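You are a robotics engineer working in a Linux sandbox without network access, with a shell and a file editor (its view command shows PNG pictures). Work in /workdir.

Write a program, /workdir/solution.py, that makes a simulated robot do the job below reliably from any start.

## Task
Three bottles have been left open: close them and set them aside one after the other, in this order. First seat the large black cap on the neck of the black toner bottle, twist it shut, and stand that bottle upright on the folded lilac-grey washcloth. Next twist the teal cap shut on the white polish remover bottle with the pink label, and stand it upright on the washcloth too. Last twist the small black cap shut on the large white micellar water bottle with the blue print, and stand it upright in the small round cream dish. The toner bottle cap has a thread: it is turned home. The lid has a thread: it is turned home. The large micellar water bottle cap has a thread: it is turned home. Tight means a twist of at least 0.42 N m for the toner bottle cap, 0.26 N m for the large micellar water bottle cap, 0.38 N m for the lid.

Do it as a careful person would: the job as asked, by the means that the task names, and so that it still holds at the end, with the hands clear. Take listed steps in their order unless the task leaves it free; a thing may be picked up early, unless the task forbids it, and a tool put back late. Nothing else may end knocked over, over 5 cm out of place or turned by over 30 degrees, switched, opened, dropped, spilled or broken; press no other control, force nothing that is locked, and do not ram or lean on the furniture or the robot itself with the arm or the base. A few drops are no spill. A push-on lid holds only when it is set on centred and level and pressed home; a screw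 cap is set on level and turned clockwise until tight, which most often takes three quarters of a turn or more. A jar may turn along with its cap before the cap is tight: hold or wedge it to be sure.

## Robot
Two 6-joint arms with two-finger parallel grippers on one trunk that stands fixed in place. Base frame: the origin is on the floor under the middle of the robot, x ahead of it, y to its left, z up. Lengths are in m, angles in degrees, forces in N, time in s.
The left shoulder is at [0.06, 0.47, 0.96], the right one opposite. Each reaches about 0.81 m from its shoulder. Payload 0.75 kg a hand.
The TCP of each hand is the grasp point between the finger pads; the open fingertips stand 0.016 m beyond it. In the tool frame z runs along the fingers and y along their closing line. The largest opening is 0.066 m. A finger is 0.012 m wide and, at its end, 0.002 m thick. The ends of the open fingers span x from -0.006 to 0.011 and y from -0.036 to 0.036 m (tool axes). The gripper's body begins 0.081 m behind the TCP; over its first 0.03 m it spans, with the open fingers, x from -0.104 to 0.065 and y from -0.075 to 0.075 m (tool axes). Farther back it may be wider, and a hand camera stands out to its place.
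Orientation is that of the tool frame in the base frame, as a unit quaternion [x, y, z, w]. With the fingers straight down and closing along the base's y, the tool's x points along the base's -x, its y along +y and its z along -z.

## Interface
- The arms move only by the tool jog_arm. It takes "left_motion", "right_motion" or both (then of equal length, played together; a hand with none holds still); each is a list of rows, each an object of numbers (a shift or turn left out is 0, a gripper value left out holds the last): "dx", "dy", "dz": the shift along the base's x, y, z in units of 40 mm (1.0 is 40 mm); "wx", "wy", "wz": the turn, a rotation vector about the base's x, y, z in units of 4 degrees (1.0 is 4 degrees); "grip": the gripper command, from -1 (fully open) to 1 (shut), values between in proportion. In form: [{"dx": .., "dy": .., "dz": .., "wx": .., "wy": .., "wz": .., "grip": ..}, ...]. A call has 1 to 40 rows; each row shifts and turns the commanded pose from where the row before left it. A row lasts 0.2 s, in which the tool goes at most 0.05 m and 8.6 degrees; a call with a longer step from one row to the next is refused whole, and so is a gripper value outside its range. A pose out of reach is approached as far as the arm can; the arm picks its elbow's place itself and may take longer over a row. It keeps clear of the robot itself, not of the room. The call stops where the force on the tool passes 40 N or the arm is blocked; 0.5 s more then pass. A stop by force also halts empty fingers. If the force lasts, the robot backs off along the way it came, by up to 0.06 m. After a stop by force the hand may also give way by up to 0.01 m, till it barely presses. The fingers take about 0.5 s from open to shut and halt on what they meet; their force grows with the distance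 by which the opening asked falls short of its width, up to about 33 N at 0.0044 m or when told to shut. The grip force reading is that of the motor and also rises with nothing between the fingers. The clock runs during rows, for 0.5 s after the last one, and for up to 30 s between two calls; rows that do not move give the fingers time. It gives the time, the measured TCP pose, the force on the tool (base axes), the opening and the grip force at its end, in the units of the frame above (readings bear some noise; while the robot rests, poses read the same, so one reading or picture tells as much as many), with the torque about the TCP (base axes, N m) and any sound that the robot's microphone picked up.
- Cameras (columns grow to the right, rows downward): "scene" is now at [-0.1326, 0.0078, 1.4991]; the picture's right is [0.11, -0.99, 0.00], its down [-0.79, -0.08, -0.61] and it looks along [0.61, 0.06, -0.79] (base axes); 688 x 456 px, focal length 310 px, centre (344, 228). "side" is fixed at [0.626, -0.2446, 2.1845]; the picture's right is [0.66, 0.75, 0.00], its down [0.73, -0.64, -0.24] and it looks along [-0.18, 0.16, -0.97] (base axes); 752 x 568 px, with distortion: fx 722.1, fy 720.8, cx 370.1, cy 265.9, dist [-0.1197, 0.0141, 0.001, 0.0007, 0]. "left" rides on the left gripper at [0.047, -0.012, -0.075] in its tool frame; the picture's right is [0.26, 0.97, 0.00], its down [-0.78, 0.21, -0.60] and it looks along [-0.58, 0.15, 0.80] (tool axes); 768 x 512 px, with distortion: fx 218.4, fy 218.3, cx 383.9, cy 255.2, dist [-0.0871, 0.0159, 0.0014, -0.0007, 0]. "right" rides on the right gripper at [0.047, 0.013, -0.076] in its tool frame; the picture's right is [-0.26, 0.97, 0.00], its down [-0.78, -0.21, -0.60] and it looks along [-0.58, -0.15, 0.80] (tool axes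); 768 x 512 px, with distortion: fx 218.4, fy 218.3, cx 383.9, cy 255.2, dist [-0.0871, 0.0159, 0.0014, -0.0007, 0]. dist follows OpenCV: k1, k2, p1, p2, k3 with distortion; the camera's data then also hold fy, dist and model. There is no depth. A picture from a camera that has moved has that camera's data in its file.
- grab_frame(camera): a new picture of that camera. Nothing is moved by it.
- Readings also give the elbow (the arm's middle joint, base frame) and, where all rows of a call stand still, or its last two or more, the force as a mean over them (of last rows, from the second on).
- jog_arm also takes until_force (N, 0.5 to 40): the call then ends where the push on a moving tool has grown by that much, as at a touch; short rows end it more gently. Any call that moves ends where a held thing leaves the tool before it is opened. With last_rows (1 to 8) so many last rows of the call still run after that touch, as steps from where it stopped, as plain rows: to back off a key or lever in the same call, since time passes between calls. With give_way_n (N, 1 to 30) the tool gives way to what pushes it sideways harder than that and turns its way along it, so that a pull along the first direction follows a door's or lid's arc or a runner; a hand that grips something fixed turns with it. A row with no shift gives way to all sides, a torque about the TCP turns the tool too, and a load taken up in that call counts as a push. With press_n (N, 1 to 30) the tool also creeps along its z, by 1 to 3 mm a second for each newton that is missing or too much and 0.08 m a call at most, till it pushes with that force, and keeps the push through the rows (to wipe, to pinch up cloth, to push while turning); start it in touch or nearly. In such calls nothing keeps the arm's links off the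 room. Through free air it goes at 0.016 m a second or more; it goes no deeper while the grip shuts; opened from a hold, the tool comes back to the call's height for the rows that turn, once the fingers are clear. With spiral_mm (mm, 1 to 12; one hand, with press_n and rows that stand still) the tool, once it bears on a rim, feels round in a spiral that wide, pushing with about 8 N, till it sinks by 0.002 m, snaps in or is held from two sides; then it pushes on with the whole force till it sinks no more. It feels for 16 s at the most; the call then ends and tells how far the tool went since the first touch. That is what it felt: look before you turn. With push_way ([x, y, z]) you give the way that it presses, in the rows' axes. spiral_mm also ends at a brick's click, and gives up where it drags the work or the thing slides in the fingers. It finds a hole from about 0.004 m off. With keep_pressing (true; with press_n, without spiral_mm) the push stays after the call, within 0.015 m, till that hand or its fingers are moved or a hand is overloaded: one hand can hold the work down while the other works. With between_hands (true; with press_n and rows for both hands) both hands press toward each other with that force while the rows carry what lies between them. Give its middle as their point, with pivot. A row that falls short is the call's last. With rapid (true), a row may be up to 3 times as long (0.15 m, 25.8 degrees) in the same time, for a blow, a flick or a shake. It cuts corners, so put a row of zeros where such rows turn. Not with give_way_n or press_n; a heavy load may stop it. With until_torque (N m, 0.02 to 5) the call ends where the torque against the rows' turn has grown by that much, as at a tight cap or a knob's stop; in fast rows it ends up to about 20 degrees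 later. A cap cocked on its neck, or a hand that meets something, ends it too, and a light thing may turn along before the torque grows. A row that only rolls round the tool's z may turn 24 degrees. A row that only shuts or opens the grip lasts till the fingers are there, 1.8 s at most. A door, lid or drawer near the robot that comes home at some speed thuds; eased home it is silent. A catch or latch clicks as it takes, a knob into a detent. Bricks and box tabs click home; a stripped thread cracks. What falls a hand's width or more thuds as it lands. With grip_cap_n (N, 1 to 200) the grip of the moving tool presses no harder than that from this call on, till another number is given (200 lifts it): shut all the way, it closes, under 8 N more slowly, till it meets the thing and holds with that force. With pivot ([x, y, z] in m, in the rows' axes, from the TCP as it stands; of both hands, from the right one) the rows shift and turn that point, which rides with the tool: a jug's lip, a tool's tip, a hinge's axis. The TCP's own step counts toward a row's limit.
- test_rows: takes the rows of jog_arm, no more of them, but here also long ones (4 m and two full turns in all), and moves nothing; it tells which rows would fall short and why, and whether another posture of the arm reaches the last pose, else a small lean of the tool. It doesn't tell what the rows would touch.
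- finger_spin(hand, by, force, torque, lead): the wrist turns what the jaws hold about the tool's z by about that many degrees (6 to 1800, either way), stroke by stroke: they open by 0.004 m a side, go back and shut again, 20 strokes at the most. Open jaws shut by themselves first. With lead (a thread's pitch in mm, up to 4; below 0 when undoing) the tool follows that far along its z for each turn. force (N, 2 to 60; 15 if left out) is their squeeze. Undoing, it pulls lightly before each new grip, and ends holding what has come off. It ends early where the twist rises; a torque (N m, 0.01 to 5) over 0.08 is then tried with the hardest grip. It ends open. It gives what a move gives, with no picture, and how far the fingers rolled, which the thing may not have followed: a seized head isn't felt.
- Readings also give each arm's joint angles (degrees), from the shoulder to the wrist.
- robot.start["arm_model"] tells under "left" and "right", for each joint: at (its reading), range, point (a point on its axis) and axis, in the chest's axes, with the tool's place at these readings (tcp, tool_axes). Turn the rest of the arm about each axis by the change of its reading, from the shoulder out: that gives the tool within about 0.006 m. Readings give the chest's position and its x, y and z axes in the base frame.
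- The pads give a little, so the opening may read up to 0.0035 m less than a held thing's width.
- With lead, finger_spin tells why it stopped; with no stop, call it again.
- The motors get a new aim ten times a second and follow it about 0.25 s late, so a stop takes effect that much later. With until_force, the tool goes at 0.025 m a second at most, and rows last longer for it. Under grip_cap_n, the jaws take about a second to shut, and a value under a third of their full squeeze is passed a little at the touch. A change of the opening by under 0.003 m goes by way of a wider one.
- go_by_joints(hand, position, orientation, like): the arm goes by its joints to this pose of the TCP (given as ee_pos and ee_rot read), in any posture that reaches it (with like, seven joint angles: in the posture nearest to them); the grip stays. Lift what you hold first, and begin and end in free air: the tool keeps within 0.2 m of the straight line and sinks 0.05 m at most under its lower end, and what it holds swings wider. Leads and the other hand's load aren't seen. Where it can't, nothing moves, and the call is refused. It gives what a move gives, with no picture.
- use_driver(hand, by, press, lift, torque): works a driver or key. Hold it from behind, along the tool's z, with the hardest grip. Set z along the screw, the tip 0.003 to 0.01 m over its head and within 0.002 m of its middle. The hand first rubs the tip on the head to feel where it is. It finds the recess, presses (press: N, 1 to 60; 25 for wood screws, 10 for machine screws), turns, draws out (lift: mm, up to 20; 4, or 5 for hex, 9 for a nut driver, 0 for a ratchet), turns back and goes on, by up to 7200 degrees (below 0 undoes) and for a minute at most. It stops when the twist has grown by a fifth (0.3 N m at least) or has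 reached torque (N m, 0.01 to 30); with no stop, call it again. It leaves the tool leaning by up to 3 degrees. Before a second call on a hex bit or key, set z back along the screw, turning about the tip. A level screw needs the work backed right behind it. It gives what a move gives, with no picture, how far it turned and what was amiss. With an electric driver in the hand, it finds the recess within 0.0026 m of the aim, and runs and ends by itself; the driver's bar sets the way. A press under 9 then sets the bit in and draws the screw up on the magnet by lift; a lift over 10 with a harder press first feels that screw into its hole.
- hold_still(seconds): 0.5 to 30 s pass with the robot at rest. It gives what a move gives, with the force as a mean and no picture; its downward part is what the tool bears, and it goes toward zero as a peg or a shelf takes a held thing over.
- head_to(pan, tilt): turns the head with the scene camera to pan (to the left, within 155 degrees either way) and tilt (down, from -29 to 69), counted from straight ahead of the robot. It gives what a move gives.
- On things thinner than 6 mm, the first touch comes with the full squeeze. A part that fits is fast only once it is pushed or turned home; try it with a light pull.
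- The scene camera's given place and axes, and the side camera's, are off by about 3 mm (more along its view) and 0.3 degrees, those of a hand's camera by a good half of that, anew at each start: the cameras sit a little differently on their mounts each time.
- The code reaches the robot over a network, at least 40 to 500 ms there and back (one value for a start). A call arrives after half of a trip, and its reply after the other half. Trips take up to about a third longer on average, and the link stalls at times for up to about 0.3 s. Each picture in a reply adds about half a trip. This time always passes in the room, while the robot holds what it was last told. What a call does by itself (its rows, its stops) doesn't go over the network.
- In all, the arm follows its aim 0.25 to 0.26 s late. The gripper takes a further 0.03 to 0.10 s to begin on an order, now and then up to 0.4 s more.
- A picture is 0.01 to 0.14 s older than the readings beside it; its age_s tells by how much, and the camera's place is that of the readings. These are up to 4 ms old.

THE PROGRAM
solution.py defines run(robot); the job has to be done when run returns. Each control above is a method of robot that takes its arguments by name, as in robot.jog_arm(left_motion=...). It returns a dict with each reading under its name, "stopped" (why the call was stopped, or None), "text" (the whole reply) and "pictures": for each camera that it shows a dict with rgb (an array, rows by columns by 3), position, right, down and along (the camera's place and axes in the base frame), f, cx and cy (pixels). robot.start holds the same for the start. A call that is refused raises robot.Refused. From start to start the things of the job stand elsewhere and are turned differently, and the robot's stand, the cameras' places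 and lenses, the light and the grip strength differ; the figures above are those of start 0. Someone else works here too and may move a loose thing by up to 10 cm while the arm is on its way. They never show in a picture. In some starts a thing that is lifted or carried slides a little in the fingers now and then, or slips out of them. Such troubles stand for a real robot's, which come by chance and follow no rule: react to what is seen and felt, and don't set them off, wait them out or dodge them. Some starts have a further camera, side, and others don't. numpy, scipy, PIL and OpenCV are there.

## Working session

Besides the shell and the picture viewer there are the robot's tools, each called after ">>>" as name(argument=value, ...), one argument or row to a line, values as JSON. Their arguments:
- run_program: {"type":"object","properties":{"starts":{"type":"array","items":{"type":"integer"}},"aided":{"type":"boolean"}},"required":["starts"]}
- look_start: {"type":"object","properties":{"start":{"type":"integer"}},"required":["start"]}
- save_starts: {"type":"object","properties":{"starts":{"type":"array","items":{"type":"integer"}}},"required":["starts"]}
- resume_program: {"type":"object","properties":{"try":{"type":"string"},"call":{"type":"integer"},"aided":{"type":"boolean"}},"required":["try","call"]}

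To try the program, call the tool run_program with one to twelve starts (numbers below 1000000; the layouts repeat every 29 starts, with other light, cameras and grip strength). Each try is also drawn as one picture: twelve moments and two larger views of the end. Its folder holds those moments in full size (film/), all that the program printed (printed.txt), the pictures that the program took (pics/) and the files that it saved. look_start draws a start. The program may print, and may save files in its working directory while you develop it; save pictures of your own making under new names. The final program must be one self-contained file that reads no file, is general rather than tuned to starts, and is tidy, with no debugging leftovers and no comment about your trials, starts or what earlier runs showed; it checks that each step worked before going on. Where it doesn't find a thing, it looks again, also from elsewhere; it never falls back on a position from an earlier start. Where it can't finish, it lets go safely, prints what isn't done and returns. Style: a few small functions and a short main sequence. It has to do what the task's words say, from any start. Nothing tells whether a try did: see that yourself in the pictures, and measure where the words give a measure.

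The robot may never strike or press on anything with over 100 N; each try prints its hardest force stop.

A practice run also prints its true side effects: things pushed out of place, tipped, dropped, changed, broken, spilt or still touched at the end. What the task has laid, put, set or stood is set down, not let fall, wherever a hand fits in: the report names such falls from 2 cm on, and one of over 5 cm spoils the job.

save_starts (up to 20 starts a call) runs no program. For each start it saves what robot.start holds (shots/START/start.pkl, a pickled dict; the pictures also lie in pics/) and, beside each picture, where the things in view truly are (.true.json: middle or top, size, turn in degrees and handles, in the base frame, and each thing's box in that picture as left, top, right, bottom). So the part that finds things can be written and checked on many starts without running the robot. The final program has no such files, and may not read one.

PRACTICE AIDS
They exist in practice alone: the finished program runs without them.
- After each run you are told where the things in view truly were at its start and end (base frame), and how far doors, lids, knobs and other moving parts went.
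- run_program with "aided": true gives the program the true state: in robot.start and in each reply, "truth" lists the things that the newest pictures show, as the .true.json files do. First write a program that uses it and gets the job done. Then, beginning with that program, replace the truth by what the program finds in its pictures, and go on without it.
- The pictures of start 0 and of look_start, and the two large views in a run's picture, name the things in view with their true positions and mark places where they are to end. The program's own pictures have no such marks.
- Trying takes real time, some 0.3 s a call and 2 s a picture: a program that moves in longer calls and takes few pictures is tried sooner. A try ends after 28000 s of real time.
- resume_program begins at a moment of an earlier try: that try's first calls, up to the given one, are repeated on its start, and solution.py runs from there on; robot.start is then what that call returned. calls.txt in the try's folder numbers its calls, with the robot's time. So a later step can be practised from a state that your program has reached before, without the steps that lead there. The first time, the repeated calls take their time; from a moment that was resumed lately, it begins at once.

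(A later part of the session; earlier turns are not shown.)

```bash
cd /workdir && sh build.sh && wc -l src/*.py && cat build.sh && cat src/10_head.py src/20_thing.py src/30_view.py
```

```text
  106 src/10_head.py
  100 src/20_thing.py
  131 src/30_view.py
   92 src/35_find.py
  250 src/40_arm.py
  201 src/50_world.py
  109 src/60_plan.py
  257 src/70_steps.py
 1246 total
cd /workdir; cat src/*.py > lib.py; cat src/*.py dev/debug.py > solution.py; python3 -c "import lib"
"""Close three bottles and set them aside.

The right hand works from above: it brings each bottle within reach of both arms and puts its cap on.
The left hand works from the side: it holds the bottle against the twist and carries it to its place.
All the things are round, so they are found by fitting their outlines to the pictures. The same fit
keeps track of how far each hand truly is from where its motors say.
"""
import copy

import cv2
import numpy as np
from scipy.spatial.transform import Rotation

X, Y, Z = np.eye(3)
DEG = np.pi / 180

# Bottle, cap, twist, and the spot where the bottle ends: so far along the washcloth from its middle, or the dish.
JOB = (("toner bottle", "large black cap", 0.42, 0.045),
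       ("polish remover bottle", "teal cap", 0.38, -0.037),
       ("micellar water bottle", "small black cap", 0.26, "dish"))
ROUNDS = 14

COUNTER_HEIGHT, COUNTER_THICKNESS = 0.82, 0.02
SINK_MIDDLE, SINK_RADII = np.array([0.275, 0.402]), np.array([0.165, 0.252])  # from the counter's corner
CLOTH_SIZE, CLOTH_THICKNESS = np.array([0.28, 0.138]), 0.009
DISH_FLOOR = 0.005
HOME_DEPTH = 0.0135  # how far a tight cap reaches down over the neck

# In mm: the side profile as (radius, height), the radius of the opening in the top, the height of a grip
# from above, and rings (colour, radius, height) on which the thing shows a colour.
THINGS = {
    "toner bottle": dict(
        profile=[(20, 0), (22, 3), (22, 128), (20.3, 132), (9.2, 143), (9.2, 156)], bore=7.8, grip=117,
        marks=[("black", 14, 12), ("black", 14, 70), ("black", 14, 120)]),
    "dish": dict(
        profile=[(32.5, 0), (39.5, 4), (40.5, 25), (43, 33)], bore=38.8, grip=0, marks=[("cream", 28, 25)]),
    "teal cap": dict(profile=[(13.7, 0), (13, 17), (12.5, 18)], bore=0, grip=19.5, marks=[("teal", 7, 12)]),
    "large black cap": dict(profile=[(19.8, 0), (19.6, 39), (19, 40)], bore=0, grip=34, marks=[("black", 11, 4)]),
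    "small black cap": dict(profile=[(12.8, 0), (12.6, 16.8), (12, 17.8)], bore=0, grip=19.5, marks=[("black", 7, 2)]),
    "micellar water bottle": dict(
        profile=[(25, 0), (27, 3), (27, 102), (25.5, 105), (9.2, 121), (9.2, 134)], bore=7.7, grip=93,
        marks=[("bluish", 16, 35), ("white", 17, 103), ("dim", 3, 134)]),
    "polish remover bottle": dict(
        profile=[(21, 0), (24, 4), (24, 91), (21.3, 96.7), (11, 113.5), (11, 126)], bore=0, grip=83, mouth=133,
        marks=[("reddish", 14, 40), ("white", 15, 93), ("dim", 5, 126)]),
}
STANDING = np.array([0.01, 0.01, 1e-4, 1e-3, 1e-3])  # how unsure the pose of a thing on the counter is
GOOD_MATCH, PLAIN_TO_SEE = 0.45, 0.28
UNSEEN = 0.35  # how much of any colour a hidden pixel is taken to show

SHOULDER = {"left": np.array([0.06, 0.47, 0.96]), "right": np.array([0.06, -0.47, 0.96])}
JOINT_SIGN = {"left": np.array([-1, 1, 1, -1, 1, -1]), "right": np.ones(6)}
JOINT_AXES = (Z, Y, Y, Z, Y, Z)
JOINT_SPREAD = np.array([2, 1, 1.5, 3.5, 3, 3]) * DEG
HAND_LENGTH, FINGERTIP, FULL_OPENING, PAD_GIVE = 0.1997, 0.016, 0.066, 0.002
WRIST_REACH = (0.87, 1.07), (0.588, 0.565)  # at these heights of the TCP; an arm that is stretched further moves badly
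LINKS = (0 * Z, 0.05955 * X + 0.3 * Z, 0.3 * Z, 0 * Z, 0 * Z, HAND_LENGTH * Z)
FINGER_OUTLINE = np.array([[17.8, 54.8, -30], [9.2, 32.8, 16], [-1.2, 32.6, 16], [-17.4, 37.1, -30]]) / 1000
# How far a joint's command runs ahead of the joint while its angle grows or shrinks.
LEAD_GROWING = np.array([0.14, -0.25, 0.0, 0.12, 0.15, 0.18]) * DEG
LEAD_SHRINKING = np.array([-0.14, -2.38, -0.72, -0.12, -0.3, -0.18]) * DEG
WRIST_FRICTION, TWIST_MARGIN, LIGHT_PUSH, FIRM_GRIP = 0.1, 0.12, 4, 15
SIDE_LEAN = 80 * DEG
FIRST_ROLL, ROLL_LIMIT = -148 * DEG, 168 * DEG
PARKED = {"left": np.array([0.5, 0.47, 1.02]), "right": np.array([0.25, -0.35, 1.1])}
# Rounds of places from which the right hand looks: along the counter's two edges, and the roll in degrees.
VIEWPOINTS = (((0.08, 0.06, 0), (0.19, 0.06, -20), (0.27, 0.06, 10)), ((0.33, 0.05, -40), (0.19, 0.09, 40), (0.05, 0.13, -40)))
ENOUGH_ROOM, AMPLE_ROOM = 0.008, 0.018
EASY_REACH, FULL_REACH = 0.7, 0.765  # of the left hand as it points outward
LIFTS = (0.04, 0.06, 0.155, 0.2)
TRAVEL_HEIGHT, SIDE_TRAVEL_HEIGHT = COUNTER_HEIGHT + 0.22, COUNTER_HEIGHT + 0.115


class Trouble(Exception):
    """A step did not work."""


def turn(vector):
    return Rotation.from_rotvec(vector).as_matrix()


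def length(vectors):
    return np.linalg.norm(vectors, axis=-1)


def unit(vectors):
    return vectors / (length(vectors)[..., None] + 1e-12)


def ring(radius, count):
    angles = np.linspace(0, 2 * np.pi, count, endpoint=False)
    return radius * np.c_[np.cos(angles), np.sin(angles), 0 * angles]


def grid(xs, ys, zs=(0,)):
    return np.stack(np.meshgrid(xs, ys, zs), -1).reshape(-1, 3)


def filled(corners):
    """Points all over the convex body with these corners."""
    return np.linspace(corners[:, None], corners[None], 9).reshape(-1, 3)


MOUNT_SHIFTS = grid(*[np.linspace(-0.005, 0.005, 21)] * 3)


class Thing:
    """A solid of revolution. Its pose is the middle of its foot and its tilt about x and y."""

    def __init__(self, name):
        kind = THINGS[name]
        self.name, self.marks, self.bore, self.grip_height = name, kind["marks"], kind["bore"] / 1000, kind["grip"] / 1000
        self.radii, self.heights = np.array(kind["profile"]).T / 1000
        self.radius, self.height = self.radii.max(), self.heights[-1]
        self.mouth = kind.get("mouth", 1000 * self.height) / 1000
        self.pose, self.closed = np.zeros(5), False

    def put(self, foot, axis=Z):
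        self.pose[:] = *foot, *(unit(np.cross(Z, axis)) * np.arccos(np.clip(axis[2], -1, 1)))[:2]

    def moved(self, foot):
        """A copy that stands upright at foot."""
        twin = copy.copy(self)
        twin.pose = np.r_[foot, 0, 0]
        return twin

    def wear(self, cap):
        """Make the tight cap a part of this bottle."""
        edge = self.mouth - HOME_DEPTH
        heights = np.r_[self.heights[self.heights < edge - 0.001], edge - 0.0001]
        self.radii = np.r_[np.interp(heights, self.heights, self.radii), cap.radii]
        self.heights, self.height = np.r_[heights, edge + cap.heights], edge + cap.height
        self.marks = self.marks[:2] + [(colour, radius, 1000 * edge + height) for colour, radius, height in cap.marks]
        self.bore, self.closed = 0, True

    @property
    def foot(self):
        return self.pose[:3].copy()

    @property
    def axes(self):
        return turn([*self.pose[3:], 0])

    @property
    def axis(self):
        return self.axes[:, 2]

    def at(self, height):
        return self.foot + height * self.axis

    def held_between(self, opening):
        """The least and the greatest height at which fingers with this opening can be holding it."""
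        heights = np.arange(0.005, self.height, 0.001)
        misfit = np.abs(2 * np.interp(heights, self.heights, self.radii) - PAD_GIVE - opening)
        heights = heights[misfit < misfit.min() + 0.003]
        return np.array([heights.min(), heights.max() + FINGERTIP])

    def rings(self, grow=0):
        """Points round each corner of the profile."""
        return np.vstack([ring(radius + grow, 10) + self.at(height) for radius, height in zip(self.radii, self.heights)])

    def outline(self, eye, step=0.002):
        """Points and tangents of the silhouette and of the top rim, as seen from eye."""
        eye = (eye - self.foot) @ self.axes
        radii, heights = np.r_[0, self.radii, 0], np.r_[0, self.heights, self.height]
        rise, spread = np.diff(heights), np.diff(radii)
        facing = -spread * (eye[2] - heights[:-1]) - rise * radii[:-1]
        points, tangents = [], []
        for i in range(1, len(radii) - 1):
            around = ring(1, max(40, int(2 * np.pi * radii[i] / step)))
            below, above = (rise[k] * (around @ eye) + facing[k] > 0 for k in (i - 1, i))
            around = around[below | above if i == len(radii) - 2 else below != above]
            points.append(around * radii[i] + heights[i] * Z)
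            tangents.append(np.cross(Z, around))
            limit = rise[i] * length(eye[:2])
            if abs(facing[i]) < limit:
                for angle in np.arctan2(eye[1], eye[0]) + np.array([1, -1]) * np.arccos(-facing[i] / limit):
                    out = np.array([np.cos(angle), np.sin(angle), 0])
                    slope = spread[i] * out + rise[i] * Z
                    count = max(1, int(rise[i] / step))
                    points.append(radii[i] * out + heights[i] * Z + np.outer((np.arange(count) + 0.5) / count, slope))
                    tangents.append(np.tile(unit(slope), (count, 1)))
        if self.bore and eye[2] > self.height:
            around = ring(1, max(40, int(2 * np.pi * self.bore / step)))
            points.append(around * self.bore + self.height * Z)
            tangents.append(np.cross(Z, around))
        return np.vstack(points) @ self.axes.T + self.foot, np.vstack(tangents) @ self.axes.T

    def hides(self, points, eye, grow):
        """Which of the points lie behind this thing."""
        start = (points - self.foot) @ self.axes
        ray = (eye - points) @ self.axes + 1e-9
        nearest = -(start[:, :2] * ray[:, :2]).sum(1) / (ray[:, :2] ** 2).sum(1)
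        along = np.c_[nearest, (self.heights - start[:, 2:]) / ray[:, 2:]]
        probe = start[:, None] + along[..., None] * ray[:, None]
        inside = length(probe[..., :2]) < np.interp(probe[..., 2], self.heights, self.radii) + grow
        inside &= np.abs(probe[..., 2] - self.height / 2) < self.height / 2 + 1e-6
        return (inside & (along > 0.003) & (along < 1)).any(1)

    def distance(self, points):
        """About how far the points are from this thing as it stands upright."""
        aside, above = length(points[..., :2] - self.pose[:2]), points[..., 2] - self.pose[2]
        radius = np.interp(above - 0.005, self.heights[1:], self.radii[1:])
        return np.maximum(aside - radius, above - self.height)


class View:
    """A picture with its camera."""

    def __init__(self, picture, camera):
        self.camera, self.image = camera, picture["rgb"].astype(np.float32)
        self.given = (np.array(picture["position"], float),
                      Rotation.from_matrix(np.c_[picture["right"], picture["down"], picture["along"]]).as_matrix())
        self.eye, self.axes = self.given
        self.focal = np.array([picture["f"], picture.get("fy", picture["f"])])
        self.centre = np.array([picture["cx"], picture["cy"]]) - 0.5
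        self.dist = np.array(picture.get("dist", np.zeros(5)), float)
        self.free = np.ones(self.image.shape[:2], np.uint8)
        smooth = cv2.GaussianBlur(self.image, (0, 0), 1.0)
        gx, gy = cv2.Sobel(smooth, cv2.CV_32F, 1, 0) / 8, cv2.Sobel(smooth, cv2.CV_32F, 0, 1) / 8
        xx, yy, xy = (gx * gx).sum(2), (gy * gy).sum(2), (gx * gy).sum(2)
        self.directions = np.dstack([xx - yy, 2 * xy]) / (xx + yy + 100)[..., None]

    def project(self, points):
        seen = (points - self.eye) @ self.axes
        x, y = (seen[..., k] / np.maximum(seen[..., 2], 1e-3) for k in (0, 1))
        k1, k2, p1, p2, k3 = self.dist
        r2 = x * x + y * y
        gain = 1 + r2 * (k1 + r2 * (k2 + r2 * k3))
        u = x * gain + 2 * p1 * x * y + p2 * (r2 + 2 * x * x)
        v = y * gain + 2 * p2 * x * y + p1 * (r2 + 2 * y * y)
        return np.clip(np.stack([u, v], -1) * self.focal + self.centre, -5000, 5000)

    def cover(self, corners):
        """Mark what lies behind a convex body as hidden."""
        points = filled(corners)
        points = points[(points - self.eye) @ self.axes[:, 2] > 0.005]
        if len(points):
            cv2.fillConvexPoly(self.free, cv2.convexHull(self.project(points).astype(np.int32)), 0)

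    def hide(self, arms):
        """Mark what lies behind these arms as hidden, and nothing else."""
        self.free[:] = 1
        for arm in arms:
            for part in arm.parts(self.camera):
                self.cover(part)

    def at(self, image, points):
        return sample(image, self.project(points))

    def contour(self, thing, others=()):
        """The visible outline: points, their pixels, normals and weights, and the share that is visible."""
        points, tangents = thing.outline(self.eye)
        shown = (self.at(self.free, points) > 0) & ~thing.hides(points, self.eye, -0.0003)
        for other in others:
            if other.name != thing.name:
                shown &= ~other.hides(points, self.eye, 0.001)
        points = points[shown]
        pixels = self.project(points)
        step = self.project(points + 0.001 * tangents[shown]) - pixels
        return points, pixels, unit(step)[:, ::-1] * [-1, 1], np.minimum(1, length(step)), len(points) / max(1, len(shown))

    def edges(self, pixels, normals, reach):
        """How far along each normal the nearest clear edge lies, and how clear it is (0 to 1)."""
        steps = np.arange(-reach - 1, reach + 1.1, 0.5)
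        across = np.linspace(-1.4, 1.4, 5)[:, None] * (normals[:, ::-1] * [1, -1])[:, None, None]
        strip = sample(self.image, pixels[:, None, None] + steps[:, None, None] * normals[:, None, None] + across)
        strip = strip.mean(2)
        change, steps = length(strip[:, 2:] - strip[:, :-2]), steps[2:-2]
        before, here, after = change[:, :-2], change[:, 1:-1], change[:, 2:]
        peaks = here * ((here >= before) & (here >= after))
        best = np.arange(len(pixels)), np.argmax(np.sqrt(peaks) * np.exp(-0.5 * (steps / reach) ** 2), 1)
        fine = 0.25 * (before - after)[best] / np.minimum((before - 2 * here + after)[best], -1e-6)
        return steps[best[1]] + np.clip(fine, -0.25, 0.25), np.minimum(1, peaks[best] / 50)

    def measure(self, thing, others, reach):
        """For the visible outline: pixel offsets to the edges, their change with a twist of the
        thing about the origin, the edges' clarity and the points' weights."""
        points, pixels, normals, weights, _ = self.contour(thing, others)
        offsets, clarity = self.edges(pixels, normals, reach)
        slope = np.stack([((self.project(points + 1e-4 * e) - pixels) * normals).sum(1) / 1e-4 for e in (X, Y, Z)], 1)
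        return offsets, np.c_[slope, np.cross(points, slope)], clarity, weights

    def match(self, thing, others=()):
        """The share of the visible outline that lies on edges of its own direction."""
        _, pixels, normals, weights, _ = self.contour(thing, others)
        field = sample(self.edge_field(1.0), pixels)
        aligned = (field * doubled(normals)).sum(1) > 0.01 + 0.6 * length(field)
        return (aligned & (np.abs(self.edges(pixels, normals, 3)[0]) < 1.2)) @ weights / (weights.sum() + 1e-9)

    def edge_field(self, blur):
        """Edge directions (as doubled angles) of about unit size, spread over a few pixels."""
        return cv2.GaussianBlur(self.directions * self.free[..., None], (0, 0), blur)

    def agreement(self, field, places, normals, weights):
        """How well an outline fits the edge field at each of many places."""
        return (self.at(field, places) * doubled(normals)).sum(2) @ weights / (weights.sum() + 1e-9)


def doubled(normals):
    return np.c_[normals[:, 0] ** 2 - normals[:, 1] ** 2, 2 * normals[:, 0] * normals[:, 1]]


def sample(image, pixels):
    shape = pixels.shape[:-1] + image.shape[2:]
    if not pixels.size:
        return np.zeros(shape)
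    return cv2.remap(image, pixels.astype(np.float32).reshape(len(pixels), -1, 2), None, cv2.INTER_LINEAR).reshape(shape)


def twist_about(point):
    """The matrix that turns a shift and turn about point into one about the origin."""
    matrix = np.eye(6)
    matrix[:3, 3:] = np.cross(point, np.eye(3)).T
    return matrix


def robust_step(slopes, offsets, weights, prior, drift, reach):
    """One least-squares step that discounts stray edges. Returns the step and the information after it."""
    step = np.zeros(len(drift))
    for scale in np.maximum(0.5, reach / np.array([1, 2, 4, 4])):
        trust = 0.3 * weights / (1 + ((offsets - slopes @ step) / scale) ** 2) ** 2
        information = slopes.T @ (slopes * trust[:, None]) + prior
        step = np.linalg.solve(information, slopes.T @ (trust * offsets) - prior @ drift)
    return step, information


def fit(view, thing, spread, others=(), reaches=(6, 4, 3, 2, 2)):
    """Move one thing onto its outline in a view whose camera is taken as known."""
    first, prior = thing.pose.copy(), np.diag(np.array(spread) ** -2.0)
    for reach in reaches:
        offsets, slopes, clarity, weights = view.measure(thing, others, reach)
        slopes = slopes @ twist_about(thing.foot)[:, :5]
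        thing.pose += robust_step(slopes, offsets, weights * clarity, prior, thing.pose - first, reach)[0]
    return view.match(thing, others)
```

```bash
cd /workdir && cat src/35_find.py src/40_arm.py
```

```text
class Counter:
    """The counter top, found by its corner: it is light against the dark cupboard below."""

    def __init__(self, view):
        light = np.log(cv2.GaussianBlur(view.image[..., 2], (0, 0), 1) + 10)
        steps = np.linspace(0.01, 0.3, 20)
        inner, outer = (np.r_[grid([side], steps), grid(steps, [side])] - COUNTER_THICKNESS * Z for side in (0.005, -0.005))
        corners = grid(np.arange(0.1, 0.45, 0.004), np.arange(-0.3, 0.15, 0.004), [COUNTER_HEIGHT])
        found = []
        for axes in turn(np.outer(np.arange(-55, -34, 2) * DEG, Z)):
            inside, outside = (corners[:, None] + points @ axes.T for points in (inner, outer))
            seen = view.at(view.free, inside) * view.at(view.free, outside)
            score = (np.clip(view.at(light, inside) - view.at(light, outside), -1, 1.5) * seen).mean(1)
            found.append((score.max(), corners[score.argmax()], axes))
        score, self.corner, self.axes = max(found, key=lambda item: item[0])
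        if score < 0.4:
            raise Trouble("the counter was not found")

    def margin(self, points):
        """How far the points are from the counter's edges and from the sink."""
        flat = ((points - self.corner) @ self.axes)[..., :2]
        return np.minimum(flat.min(-1), (length((flat - SINK_MIDDLE) / SINK_RADII) - 1) * SINK_RADII.mean())

    def places(self, step, margin):
        """Places on the near side of the sink."""
        flat = grid(np.arange(0, 0.5, step), np.arange(0, 0.4, step))
        places = flat[flat[:, :2].min(1) < 0.22] @ self.axes.T + self.corner
        return places[self.margin(places) > margin]


def colour_maps(view, counter):
    """How strongly (0 to 1) each pixel shows each colour, with the counter taken as grey."""
    places = counter.places(0.01, 0.01)
    grey = np.median([*view.at(view.image, places)[view.at(view.free, places) > 0], view.image.mean((0, 1))], 0)
    red, green, blue = np.log((cv2.GaussianBlur(view.image, (0, 0), 0.8) + 3) / (grey + 3)).transpose(2, 0, 1)
    light = (red + green + blue) / 3
    pale = light > -0.6
    lilac = np.clip(pale * (np.minimum(red, blue) - green) / 0.035, 0, 1)
    maps = {"black": -light / 0.9, "dim": 0.4 - light / 0.4, "white": 0.1 + light / 0.3 - 0.5 * lilac,
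            "teal": (green - red) / 0.15, "cream": pale * (red - blue) / 0.15, "lilac": lilac,
            "bluish": pale * (0.6 + (blue - red) / 0.08), "reddish": pale * (0.6 + (red - blue) / 0.08)}
    return {name: np.where(view.free, np.clip(value, 0, 1), UNSEEN).astype(np.float32) for name, value in maps.items()}


class Cloth:
    """The washcloth, found by its colour."""

    def __init__(self):
        self.middle, self.axes = 0 * Z, np.eye(3)

    def find(self, view, counter):
        """Tells whether it lies clearly elsewhere than it was thought to."""
        lilac = colour_maps(view, counter)["lilac"]
        middles = grid(np.arange(-0.03, 0.2, 0.005), np.arange(0.2, 0.6, 0.005), [CLOTH_THICKNESS])
        middles = middles @ counter.axes.T + counter.corner
        sheet = grid(*(np.arange(0.005, size, 0.01) - size / 2 for size in CLOTH_SIZE))
        found = []
        for axes in counter.axes @ turn(np.outer(np.arange(60, 121, 5) * DEG, Z)):
            score = view.at(lilac, middles[:, None] + sheet @ axes.T).mean(1)
            found.append((score.max(), middles[score.argmax()], axes))
        score, middle, axes = max(found, key=lambda item: item[0])
        if self.middle.any() and score < view.at(lilac, self.middle + sheet @ self.axes.T).mean() + 0.12:
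            return False
        if score < UNSEEN + 0.1:
            raise Trouble("the washcloth was not found")
        self.middle, self.axes = middle, axes
        return True

    def distance(self, point):
        return (np.abs((point - self.middle) @ self.axes)[:2] - CLOTH_SIZE / 2).max()


def search(views, counter, thing, others):
    """Look all over the counter for a thing. Returns how like it the best place is, and that place."""
    steps, places = np.arange(-0.0135, 0.015, 0.003), counter.places(0.03, -0.015)
    shifts = grid(steps, steps) @ counter.axes.T
    feet, scores = places[:, None] + shifts, np.zeros((len(places), len(shifts)))
    for view in copy.deepcopy(views):
        for other in others:
            view.cover(other.rings(0.003))
        field, colours = view.edge_field(1.0), colour_maps(view, counter)
        for i, place in enumerate(places):
            points, _, normals, weights, shown = view.contour(thing.moved(place))
            if shown > 0.3:
                score = view.agreement(field, shifts[:, None] + points[::2], normals[::2], weights[::2]) * shown
                for colour, radius, height in thing.marks:
                    score *= view.at(colours[colour], feet[i, :, None] + (ring(radius, 10) + height * Z) / 1000).mean(1)
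                scores[i] += score / len(views)
    scores *= counter.margin(feet) > 0
    return scores.max(), feet.reshape(-1, 3)[scores.argmax()]


def chain(side, angles):
    """TCP, tool axes and Jacobian of an arm."""
    point, axes, pivots = SHOULDER[side], np.eye(3), []
    for angle, axis, link in zip(angles, JOINT_AXES, LINKS):
        pivots.append((point, axes @ axis))
        axes = axes @ turn(axis * angle)
        point = point + axes @ link
    return point, axes, np.array([np.r_[np.cross(axis, point - at), axis] for at, axis in pivots]).T


def finger_parts(opening):
    """The fingers as convex parts in tool axes."""
    cuts = [grid(xs, (-0.001, thick), [z]) + Y * opening / 2 for xs, thick, z in (
        ((-0.006, 0.011), 0.003, 0.017), ((-0.014, 0.019), 0.022, -0.03),
        ((-0.02, 0.021), 0.044, -0.05), ((-0.03, 0.021), 0.044, -0.08))]
    return [np.vstack(cuts[i:i + 2]) * [1, sign, 1] for i in range(3) for sign in (1, -1)]


def hand_parts(side, opening):
    """The fingers, their rail, the hand's camera and the motor with its bracket."""
    return finger_parts(opening) + [
        grid((-0.033, 0.024), (-0.077, 0.077), (-0.11, -0.081)),
        grid((0.02, 0.065), (-0.03, 0.005) if side == "left" else (-0.005, 0.03), (-0.1, -0.062)),
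        grid((-0.112, 0.025), (-0.03, 0.03), (-0.17, -0.095))]


class Arm:
    """One arm. Its poses are the true ones: the readings corrected by the joint errors seen so far.

    The hand's attitude is given by lean (outward from straight down) and roll (about the fingers).
    """

    def __init__(self, robot, side, joint_error):
        self.robot, self.side, self.other = robot, side, None
        self.joint_error, self.mount_error = joint_error, np.zeros(3)
        self.mount_evidence = -(length(MOUNT_SHIFTS) / 0.012) ** 2
        self.read(robot.start)
        self.lean, self.busy_with, self.held_opening, self.located = 0, None, 0, False
        self.lead = (LEAD_GROWING + LEAD_SHRINKING) / 2
        self.command = self.angles + self.lead

    def read(self, reply):
        self.angles = np.delete(reply[self.side + "_joint angles"], 2) * DEG * JOINT_SIGN[self.side]
        tcp, _, jacobian = chain(self.side, self.angles)
        self.angles[:3] += np.linalg.solve(jacobian[:3, :3], reply[self.side + "_ee_pos"] - tcp)
        self.opening, self.elbow = reply[self.side + "_opening"], reply[self.side + "_elbow"]
        self.squeeze, self.twist = reply[self.side + "_finger_force"], reply[self.side + "_torque"][2]

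    def first_covariance(self):
        """The joints may be some degrees off, but in such a way that the fingertips start near their reading."""
        shifts = chain(self.side, self.angles)[2][:3] / 0.008
        return np.linalg.inv(np.diag(JOINT_SPREAD ** -2) + shifts.T @ shifts)

    @property
    def tcp(self):
        return chain(self.side, self.angles + self.joint_error)[0]

    @property
    def axes(self):
        return chain(self.side, self.angles + self.joint_error)[1]

    @property
    def roll(self):
        return 0 if self.side == "left" and self.lean else self.angles[5]

    def parts(self, camera):
        """The convex parts of the arm that a camera may see."""
        if camera == self.side:
            return [part @ self.axes.T + self.tcp for part in finger_parts(self.opening)]
        joints = SHOULDER[self.side], self.elbow, self.tcp - HAND_LENGTH * self.axes[:, 2]
        knobs = [grid(*[(-0.04, 0.04)] * 3) + joint for joint in joints]
        hand = [part @ self.axes.T + self.tcp for part in hand_parts(self.side, self.opening)]
        return hand + [np.vstack(knobs[:2]), np.vstack(knobs[1:])]

    def find_mount(self, view):
        """Learn how far the hand's camera is off its given place, by where it sees the dark open fingers."""
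        grey, shifts = view.image.mean(2), MOUNT_SHIFTS[:, None] - self.mount_error
        for sign in (1, -1):
            corners = FINGER_OUTLINE * [1, sign, 1]
            for start, end in zip(corners, corners[1:]):
                pixels = view.project((np.linspace(start, end, 12)[1:-1] - shifts) @ self.axes.T + self.tcp)
                outward = 0.7 * unit(np.gradient(pixels, axis=1))[..., ::-1] * [-1, 1]
                contrast = sample(grey, pixels + outward) - sample(grey, pixels - outward)
                self.mount_evidence += np.sqrt(np.abs(contrast) / 60).mean(1)
        self.mount_error = MOUNT_SHIFTS[np.argmax(self.mount_evidence)]

    def correct(self, view):
        """Put the hand's camera where it truly is. Returns its twist per change of the joint errors."""
        read_tcp, read_axes, _ = chain(self.side, self.angles)
        tcp, axes, jacobian = chain(self.side, self.angles + self.joint_error)
        change = axes @ read_axes.T
        view.eye = tcp + change @ (view.given[0] - read_tcp) + axes @ self.mount_error
        view.axes = change @ view.given[1]
        return twist_about(tcp) @ jacobian

    def least_lean(self, tcps):
        """How far the hand has to lean to reach these points."""
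        way = tcps - SHOULDER[self.side]
        far, reach = length(way), np.interp(tcps[..., 2], *WRIST_REACH)
        stretch = (far ** 2 + HAND_LENGTH ** 2 - reach ** 2) / (2 * far * HAND_LENGTH)
        return np.where(stretch < 1, np.arcsin(way[..., 2] / far) + np.arcsin(np.clip(stretch, -1, 1)), np.pi)

    def swept(self, tcps, lean, roll, opening):
        """Points all over the hand for each of these places of the TCP."""
        points = np.vstack([filled(part) for part in hand_parts(self.side, opening)])
        points = points[np.unique(np.round(points / 0.015) @ [1, 100, 10000], return_index=True)[1]]
        way = tcps - SHOULDER[self.side]
        angles = np.arctan2(way[:, 1], way[:, 0]), np.pi - np.maximum(lean, self.least_lean(tcps)), np.ones(len(way)) * roll
        return tcps[:, None] + points @ Rotation.from_euler("ZYZ", np.transpose(angles)).inv().as_matrix()

    def outward(self, point):
        return unit((point - SHOULDER[self.side]) * [1, 1, 0])

    def way_out(self, tcp):
        """The points by which the open hand draws back from there: the right one upward, the left one sideways."""
        if self.side == "right":
            return np.array([[*tcp[:2], TRAVEL_HEIGHT]])
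        distance = length((tcp - SHOULDER[self.side])[:2])
        near, far = (SHOULDER[self.side] + reach * self.outward(tcp) for reach in (max(0.46, distance - 0.06), 0.46))
        return np.array([[*near[:2], tcp[2] + 0.01], [*near[:2], SIDE_TRAVEL_HEIGHT], [*far[:2], SIDE_TRAVEL_HEIGHT]])

    def way_in(self, thing):
        """The points by which the open hand comes to grip a thing.
        The left hand holds a bottle as high as the right one leaves room for."""
        if self.side == "right":
            return np.array([*self.way_out(thing.foot), thing.at(thing.height + 0.032), thing.at(thing.grip_height)])
        tcp = thing.at(thing.mouth - 0.058)
        return np.array([*self.way_out(tcp)[::-1], tcp])

    def solve(self, tcp, lean, roll, angles):
        """The joint angles for a pose, starting from angles near them."""
        lean = max(lean, self.least_lean(tcp))
        up = np.array([-np.sin(lean) * np.cos(roll), np.sin(lean) * np.sin(roll), -np.cos(lean)])
        joint, angle = (5, roll) if self.side == "right" else (3, 0)
        angles, moving = angles.copy(), np.arange(6) != joint
        angles[joint] = angle
        for _ in range(30):
            point, axes, jacobian = chain(self.side, angles + self.joint_error)
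            miss = np.r_[tcp - point, np.cross(axes @ up, Z)[:2]]
            if length(miss) < 1e-5:
                return angles
            step = np.linalg.solve(jacobian[:5, moving], miss)
            angles[moving] += step * min(1, 0.3 / np.abs(step).max())
            angles[2] = max(angles[2], 20 * DEG)
        raise Trouble(f"the {self.side} hand cannot reach {np.round(tcp, 3)}")

    def jog(self, rows, **options):
        """Play rows. A call without options is meant to run to its end."""
        reply = self.robot.jog_arm(**{self.side + "_motion": rows}, **options)
        self.read(reply)
        self.other.read(reply)
        if reply["stopped"] or "out of reach" in reply["text"]:
            self.command = self.angles
            if not options:
                raise Trouble(reply["stopped"] or f"the {self.side} hand is at the end of its reach")

    def send(self, commands, **options):
        """Run through commanded joint angles."""
        rows = []
        for command in commands:
            (tcp, axes, _), (new_tcp, new_axes, _) = chain(self.side, self.command), chain(self.side, command)
            row = np.r_[(new_tcp - tcp) / 0.04, Rotation.from_matrix(new_axes @ axes.T).as_rotvec() / (4 * DEG)]
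            parts = int(max(length(row[:3]) / 1.2, length(row[3:]) / 2.13)) + 1
            rows += [dict(zip(("dx", "dy", "dz", "wx", "wy", "wz"), (row / parts).tolist()))] * parts
            self.command = command
        for first in range(0, len(rows), 40):
            self.jog(rows[first:first + 40], **options)

    def follow(self, path):
        """Run through joint angles, with each command ahead of its joint by what friction holds back.
        What is still missing at the end is made up in the next move."""
        commands = []
        for angles, change in zip(path, np.diff([self.angles, *path], axis=0) * len(path)):
            self.lead = np.select([change > 0.04 * DEG, change < -0.04 * DEG], [LEAD_GROWING, LEAD_SHRINKING], self.lead)
            commands.append(angles + self.lead)
        self.send(commands)
        self.lead = np.clip(self.command - self.angles, LEAD_SHRINKING, LEAD_GROWING)
        self.command = self.angles + self.lead

    def spin(self, angle, **options):
        """Roll the wrist alone."""
        count = min(40, int(abs(angle) / (8 * DEG)) + 1)
        self.send(np.linspace(self.command, self.command + np.eye(6)[5] * angle, count + 1)[1:], **options)

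    def move(self, tcp, lean=None, roll=None, step=0.02):
        """Go there in a straight line."""
        start = np.r_[self.tcp, self.lean, self.roll]
        goal = np.r_[tcp, self.lean if lean is None else lean, self.roll if roll is None else roll]
        count = int(max(length((goal - start)[:3]) / step, length((goal - start)[3:]) / (7 * DEG))) + 1
        path = [self.angles]
        for pose in np.linspace(start, goal, count + 1)[1:]:
            path.append(self.solve(pose[:3], *pose[3:], path[-1]))
        self.lean = goal[3]
        self.follow(path[1:])

    def settle(self, tcp, within=0.0015):
        """Go there, and repeat short moves until the TCP rests near enough."""
        for _ in range(5):
            if length((tcp - self.tcp) * [1, 1, 0.6]) < within:
                break
            self.move(tcp, step=0.008)
            if length(tcp - self.tcp) > 0.025:
                raise Trouble(f"something is in the way of the {self.side} hand")

    def park(self):
        self.move(PARKED[self.side], SIDE_LEAN * (self.side == "left"), 0, step=0.04)

    def press(self, shift=0 * Z, **options):
        """Push down lightly for a moment, shifting sideways. That leaves the command at the height of the hand.
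        The shoulder's slack is taken up first, or the hand would tilt."""
        slack = LEAD_GROWING[1] - 0.5 * DEG - (self.command - self.angles)[1]
        if slack > 0:
            self.send([self.command + slack * np.eye(6)[1]])
        self.jog([{"dx": shift[0] / 0.04 / 12, "dy": shift[1] / 0.04 / 12}] * 12, press_n=LIGHT_PUSH, push_way=[0, 0, -1], **options)
        tcp, _, jacobian = chain(self.side, self.command)
        shift = np.r_[shift[:2], (chain(self.side, self.angles)[0] - tcp)[2]]
        self.command = self.command + np.linalg.inv(jacobian)[:, :3] @ shift

    def relax(self):
        """Stop pushing."""
        self.lead = (LEAD_GROWING + LEAD_SHRINKING) / 2
        self.follow([self.angles] * 2)

    def turn_sideways(self, tcp):
        """Change to the posture in which the hand points outward."""
        self.lean = SIDE_LEAN
        self.command = self.solve(tcp, self.lean, self.roll, np.array([0, 0.3, 2, 0, -0.4, 0])) + self.lead
        tcp, axes, _ = chain(self.side, self.command)
        like = np.insert(self.command * JOINT_SIGN[self.side] / DEG, 2, 0)
        self.read(self.robot.go_by_joints(
            hand=self.side, position=tcp.tolist(), orientation=Rotation.from_matrix(axes).as_quat().tolist(), like=like.tolist()))

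    def grip(self, *openings):
        self.jog([{"grip": float(np.clip(1 - 2 * opening / FULL_OPENING, -1, 1))} for opening in openings] + [{}])

    def clasp(self):
        """Shut the fingers gently on what is between them."""
        width = 2 * self.busy_with.radius
        self.grip(width, 0)
        self.held_opening = width - PAD_GIVE
        self.check_grip()
        self.relax()

    def check_grip(self):
        if self.squeeze < FIRM_GRIP:
            self.grip(0)
        if self.squeeze < FIRM_GRIP or abs(self.opening - self.held_opening) > 0.0045:
            raise Trouble(f"the {self.side} hand has no firm hold of the {self.busy_with.name}")
```

```bash
cd /workdir && cat src/50_world.py src/60_plan.py
```

```text
class World:
    """What is known of the things, the arms' errors and the head camera's error, with its covariance."""

    def __init__(self, robot):
        self.robot, self.random = robot, np.random.default_rng(0)
        self.slots = {"right": slice(0, 6), "left": slice(6, 12), "scene": slice(12, 18)}
        self.slots.update({name: slice(18 + 5 * i, 23 + 5 * i) for i, name in enumerate(THINGS)})
        spread = np.r_[np.zeros(12), [0.003] * 3, [0.3 * DEG] * 3, np.tile(STANDING, len(THINGS))]
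        self.state, self.covariance = np.zeros(len(spread)), np.diag(spread ** 2)
        self.arms = {side: Arm(robot, side, self.state[self.slots[side]]) for side in SHOULDER}
        self.left, self.right = self.arms["left"], self.arms["right"]
        self.left.other, self.right.other = self.right, self.left
        for side, arm in self.arms.items():
            self.covariance[self.slots[side], self.slots[side]] = arm.first_covariance()
        self.things = {name: Thing(name) for name in THINGS}
        for name, thing in self.things.items():
            thing.pose = self.state[self.slots[name]]
        self.known, self.riding, self.counter, self.cloth = [], {}, None, Cloth()

    def note(self, thing, foot, spread=STANDING, axis=Z):
        """Start a thing afresh at a place."""
        slot = self.slots[thing.name]
        thing.put(foot, axis)
        self.covariance[slot, :] = self.covariance[:, slot] = 0
        self.covariance[slot, slot] = np.diag(np.array(spread) ** 2)
        self.forget(thing)
        self.known.append(thing)

    def forget(self, thing):
        self.riding.pop(thing, None)
        if thing in self.known:
            self.known.remove(thing)

    def loosen(self, name, spread):
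        index = self.slots[name].start + np.arange(len(spread))
        self.covariance[index, index] += np.array(spread) ** 2

    def correct(self, view):
        if view.camera in self.arms:
            return self.arms[view.camera].correct(view)
        error = self.state[self.slots["scene"]]
        view.eye, view.axes = view.given[0] + error[:3], turn(error[3:]) @ view.given[1]
        return twist_about(view.eye)

    def picture(self, camera):
        view = View(self.robot.grab_frame(camera=camera)["pictures"][camera], camera)
        self.correct(view)
        if camera in self.arms and self.arms[camera].opening > FULL_OPENING - 0.001:
            self.arms[camera].find_mount(view)
            self.correct(view)
        view.hide(self.arms.values())
        return view

    def attach(self, arm, thing):
        """From now on the thing rides with the hand."""
        self.forget(thing)
        self.riding[thing] = arm, (thing.foot - arm.tcp) @ arm.axes, thing.axis @ arm.axes

    def carried(self):
        """The things that ride with a hand, at their present places."""
        for thing, (arm, foot, axis) in self.riding.items():
            thing.put(arm.tcp + arm.axes @ foot, arm.axes @ axis)
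        return list(self.riding)

    def in_view(self, view):
        return [thing for thing in self.known if view.contour(thing, self.known + self.carried())[4] > 0.2]

    def guess_error(self, view):
        """Search for the joint errors that lay all outlines on their edges, by scattering ever finer round the best."""
        contours = [view.contour(thing, self.known) for thing in self.known]
        points, normals, weights = (np.concatenate([contour[k] for contour in contours])[::3] for k in (0, 2, 3))
        slot, motion = self.slots[view.camera], twist_about(-view.eye) @ self.correct(view)
        best = np.zeros((1, 6))
        for count, scale, blur in ((20000, 1.3, 3), (6000, 0.25, 2), (3000, 0.1, 1.5), (2000, 0.04, 1)):
            errors = self.random.choice(best, count)
            errors += scale * self.random.multivariate_normal(np.zeros(6), self.covariance[slot, slot], count)
            twists = errors @ motion.T
            places = (points - view.eye - twists[:, None, :3]) @ turn(twists[:, 3:]) + view.eye
            best = errors[np.argsort(view.agreement(view.edge_field(blur), places, normals, weights))[-count // 100:]]
        return best[-1]

    def adjust(self, view, things, start, covariance):
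        """Fit the camera and the things to a picture together, held by a prior. Returns the covariance after it."""
        others, prior = self.known + self.carried(), np.linalg.inv(covariance)
        for reach in (8, 6, 4, 3, 2, 2) if view.camera in self.arms else (3, 2, 2):
            motion, blocks = self.correct(view), []
            for thing in things:
                offsets, slopes, clarity, weights = view.measure(thing, others, reach)
                rows = np.zeros((len(offsets), len(start)))
                rows[:, self.slots[view.camera]] = -slopes @ motion
                rows[:, self.slots[thing.name]] = slopes @ twist_about(thing.foot)[:, :5]
                blocks.append((rows, offsets, weights * clarity))
            step, information = robust_step(*map(np.concatenate, zip(*blocks)), prior, self.state - start, reach)
            self.state += step
        self.correct(view)
        return np.linalg.inv(information)

    def update(self, view):
        """Learn from the things that fit a picture, and return them. To locate a hand, most have to fit."""
        arm = self.arms.get(view.camera)
        if arm:
            self.loosen(view.camera, np.array([0.06, 0.06, 0.08, 0.15, 0.15, 0.15]) * DEG)
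        for thing in self.known:
            self.loosen(thing.name, [0.0003] * 2)
        others, before, guess, least = self.known + self.carried(), self.state.copy(), 0, 1
        used = self.in_view(view)
        if used and arm and not arm.located:
            guess, least = self.guess_error(view), max(2, len(used) // 2 + 1)
        self.matches = {}
        while len(used) >= least:
            self.state[self.slots[view.camera]] += guess
            covariance = self.adjust(view, used, before, self.covariance)
            matches = [view.match(thing, others) for thing in used]
            self.matches.update(zip(used, matches))
            if min(matches) > GOOD_MATCH:
                self.covariance = covariance
                if arm:
                    arm.located = True
                return set(used)
            del used[np.argmin(matches)]
            self.state[:] = before
        self.correct(view)
        return set()

    def check(self, view):
        """Learn from a picture, and return the things that are seen where they should be."""
        seen = self.update(view)
        if view.camera in self.arms and not self.arms[view.camera].located:
            raise Trouble(f"the {view.camera} hand's camera does not tell where that hand is")
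        for thing in self.in_view(view):
            if thing not in seen and not thing.closed:
                self.trace(thing, view)
        return seen

    def trace(self, thing, view):
        """Search for a thing that fails to show. If it turns up elsewhere, the plan no longer holds."""
        for source in (self.picture("scene"), view):
            foot = self.locate(thing, [source], 0.2 * 0.75 ** len(thing.marks))
            if foot is not None and length(foot - thing.foot) < 0.015:
                return
            if foot is not None and length(foot - thing.foot) < 0.13:
                self.note(thing, foot)
                raise Trouble(f"the {thing.name} has been moved")

    def confirm(self, thing, *cameras):
        if not any(thing in self.check(self.picture(camera)) for camera in cameras):
            raise Trouble(f"the {thing.name} is not where it was")

    def inspect(self, thing):
        """Measure how a carried thing sits in the fingers, and tell whether it was seen.
        If only the opening shows that it has slid, it is taken to hang as low as it can."""
        arm = self.riding[thing][0]
        view = self.picture("right" if arm is self.right else "scene")
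        self.check(view)
        view.hide([arm])
        others, expected, found = self.known + self.carried(), thing.pose.copy(), []
        least, most = np.maximum(0, thing.held_between(arm.opening) - (arm.tcp - thing.foot) @ thing.axis)
        for shift in np.r_[grid([0], [0], -np.arange(least, most + 0.001, 0.005)), ring(0.002, 4) - least * Z]:
            thing.pose[:] = expected + [*shift, 0, 0]
            match = fit(view, thing, [0.0015] * 3 + [3 * DEG] * 2, others)
            found.append((match - 0.5 * length(thing.foot - expected[:3]) / thing.height, match, thing.pose.copy()))
        _, match, thing.pose[:] = max(found, key=lambda item: item[0])
        if match <= GOOD_MATCH:
            thing.pose[:] = expected
            thing.pose[2] -= max(least, min(most, expected[2] - COUNTER_HEIGHT)) if least else 0
        self.attach(arm, thing)
        return match > GOOD_MATCH

    def missing(self):
        return [thing for thing in self.things.values() if thing not in self.known and thing not in self.riding]

    def besides(self, *things):
        return [thing for thing in self.known if thing not in things]

    def destination(self, spot):
        """Where a bottle is to stand: in the dish, or at a spot along the washcloth."""
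        return self.things[spot].at(DISH_FLOOR) if spot == "dish" else self.cloth.middle + spot * self.cloth.axes[:, 0]

    def join(self, bottle, cap):
        self.forget(self.things.pop(cap.name))
        bottle.wear(cap)

    def locate(self, thing, views, least):
        """Where the views show a thing, if the best place is like it enough and its outline fits there."""
        others = self.besides(thing) + self.carried()
        likeness, foot = search(views, self.counter, thing, others)
        twin = thing.moved(foot)
        sizes = np.sqrt([view.contour(twin, others)[3].sum() for view in views]) + 1e-9
        matches = [fit(views[i], twin, [0.006, 0.006, 0.001, DEG, DEG], others) for i in np.argsort(sizes)]
        if likeness > least and np.average(matches, weights=np.sort(sizes)) > GOOD_MATCH:
            return np.array([*twin.at(thing.height / 2)[:2], COUNTER_HEIGHT])
        return None

    def find(self, views, least):
        """Search the views for the missing things."""
        for thing in self.missing():
            foot = self.locate(thing, views, least)
            if foot is not None:
                self.note(thing, foot)


def room(points, things):
    """How near each set of points comes to the things."""
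    return np.min([thing.distance(points).min(-1) for thing in things] + [np.full(points.shape[:-2], AMPLE_ROOM)], 0)


def along(corners, count):
    return np.concatenate([np.linspace(a, b, count) for a, b in zip(corners, corners[1:])])


def top_grip(arm, thing, others, held_lean=None):
    """The room that the best grip from above leaves, with its lean and roll."""
    way = arm.way_in(thing)
    least = arm.least_lean(way[1])
    options = [(0, roll) for roll in sorted(np.arange(-150, 151, 15) * DEG, key=abs) if least < 0]
    options += [(lean, 0) for lean in np.array([12, 24, 36]) * DEG if lean > least]
    best = (-1, 0, 0)
    for lean, roll in (option for option in options if held_lean in (None, option[0])):
        left = room(arm.swept(along(way, 3), lean, roll, FULL_OPENING), others).min()
        if left > best[0] + 0.001 + 0.02 * (lean - best[1]):
            best = (left, lean, roll)
        if left >= AMPLE_ROOM:
            break
    return best


def side_room(arm, bottle, others):
    """The room that the grip from the side leaves. It shrinks to none as the arm gets stretched."""
    way = arm.way_in(bottle)
    slack = (FULL_REACH - length(way[-1] - SHOULDER[arm.side])) / (FULL_REACH - EASY_REACH)
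    return min(slack * AMPLE_ROOM, room(arm.swept(along(way, 5), SIDE_LEAN, 0, FULL_OPENING), others).min())


def best_place(world, thing, room_at):
    """Where a thing should stand: where it does if there is enough room, else the roomiest place near it."""
    best = room_at(thing) if thing in world.known else -1, thing.foot
    if best[0] > ENOUGH_ROOM:
        return thing.foot
    for place in sorted(world.counter.places(0.01, thing.radius + 0.015), key=lambda place: length(place - thing.foot)):
        moved = thing.moved(place)
        left = min(room(moved.rings(), world.besides(thing)), world.cloth.distance(place) - thing.radius - 0.01)
        if left > best[0] + 0.001:
            left = min(left, room_at(moved))
        if left > best[0] + 0.001:
            best = left, place
        if left >= AMPLE_ROOM:
            break
    if best[0] < 0:
        raise Trouble(f"there is no room for the {thing.name}")
    return best[1]


def pick_place(world, cap, bottle):
    """Where the cap can be picked up with the fingers straight down, once its bottle has made way."""
    right = world.right
    if top_grip(right, cap, world.besides(cap, bottle), 0)[0] > 0:
        return cap.foot

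    def room_at(moved):
        return top_grip(right, moved, world.besides(cap), 0)[0] if right.least_lean(moved.at(0.1)) < 0 else -1

    return best_place(world, cap, room_at)


def work_place(world, bottle, cap=None):
    """Where the left hand can hold the bottle, and the right one can fetch its cap and twist it on."""
    right, others = world.right, world.besides(bottle, cap)
    lean = top_grip(right, bottle, world.besides(bottle))[1]

    def room_at(moved):
        top = moved.at(moved.mouth + 0.02)
        if cap and right.least_lean(top + cap.grip_height * Z) > 0:
            return -1
        rooms = [side_room(world.left, moved, others)]
        if cap:
            rooms.append(room(np.r_[ring(0.04, 20) + top - 0.03 * Z, ring(0.08, 40) + top + 0.03 * Z], others))
            rooms.append(top_grip(right, cap, others + [moved], 0)[0])
        if moved is not bottle:
            rooms.append(top_grip(right, moved, world.besides(bottle), lean)[0])
        return min(rooms)

    return best_place(world, bottle, room_at)


def free_place(world, arm):
    """Where the hand can set down what it holds."""
    world.carried()
    if arm is world.left:
        return best_place(world, arm.busy_with, lambda moved: side_room(arm, moved, world.known))
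    return best_place(world, arm.busy_with, lambda moved: top_grip(arm, moved, world.known, arm.lean)[0])


def route(world, arm, goal, roll):
    """The corners of a way for the held thing to over goal: low, short, above the counter and clear of the things."""
    world.carried()
    thing, best = arm.busy_with, (np.inf, None)
    for lift in (lift for lift in LIFTS if COUNTER_HEIGHT + lift > thing.foot[2] - 0.03):
        for via in [(thing.foot + goal) / 2, *world.counter.places(0.03, 0)]:
            corners = np.array([[*point[:2], COUNTER_HEIGHT + lift] for point in (thing.foot, via, goal)])
            shifts = along(corners, 12) - thing.foot
            cost = length(np.diff(corners, axis=0)).sum() + 4 * lift - 2 * min(world.counter.margin(thing.foot + shifts).min(), 0.03)
            if cost < best[0]:
                hand = arm.swept(arm.tcp + shifts, arm.lean, np.linspace(arm.roll, roll, len(shifts)), arm.opening)
                rooms = np.minimum(room(hand, world.known), room(thing.rings() + shifts[:, None], world.known))
                cost += 1000 * ((AMPLE_ROOM - rooms) ** 2).sum()
                if cost < best[0] and rooms.min() > 0:
                    best = cost, corners
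    if best[1] is None:
        raise Trouble(f"there is no free way for the {thing.name}")
    return best[1]
```

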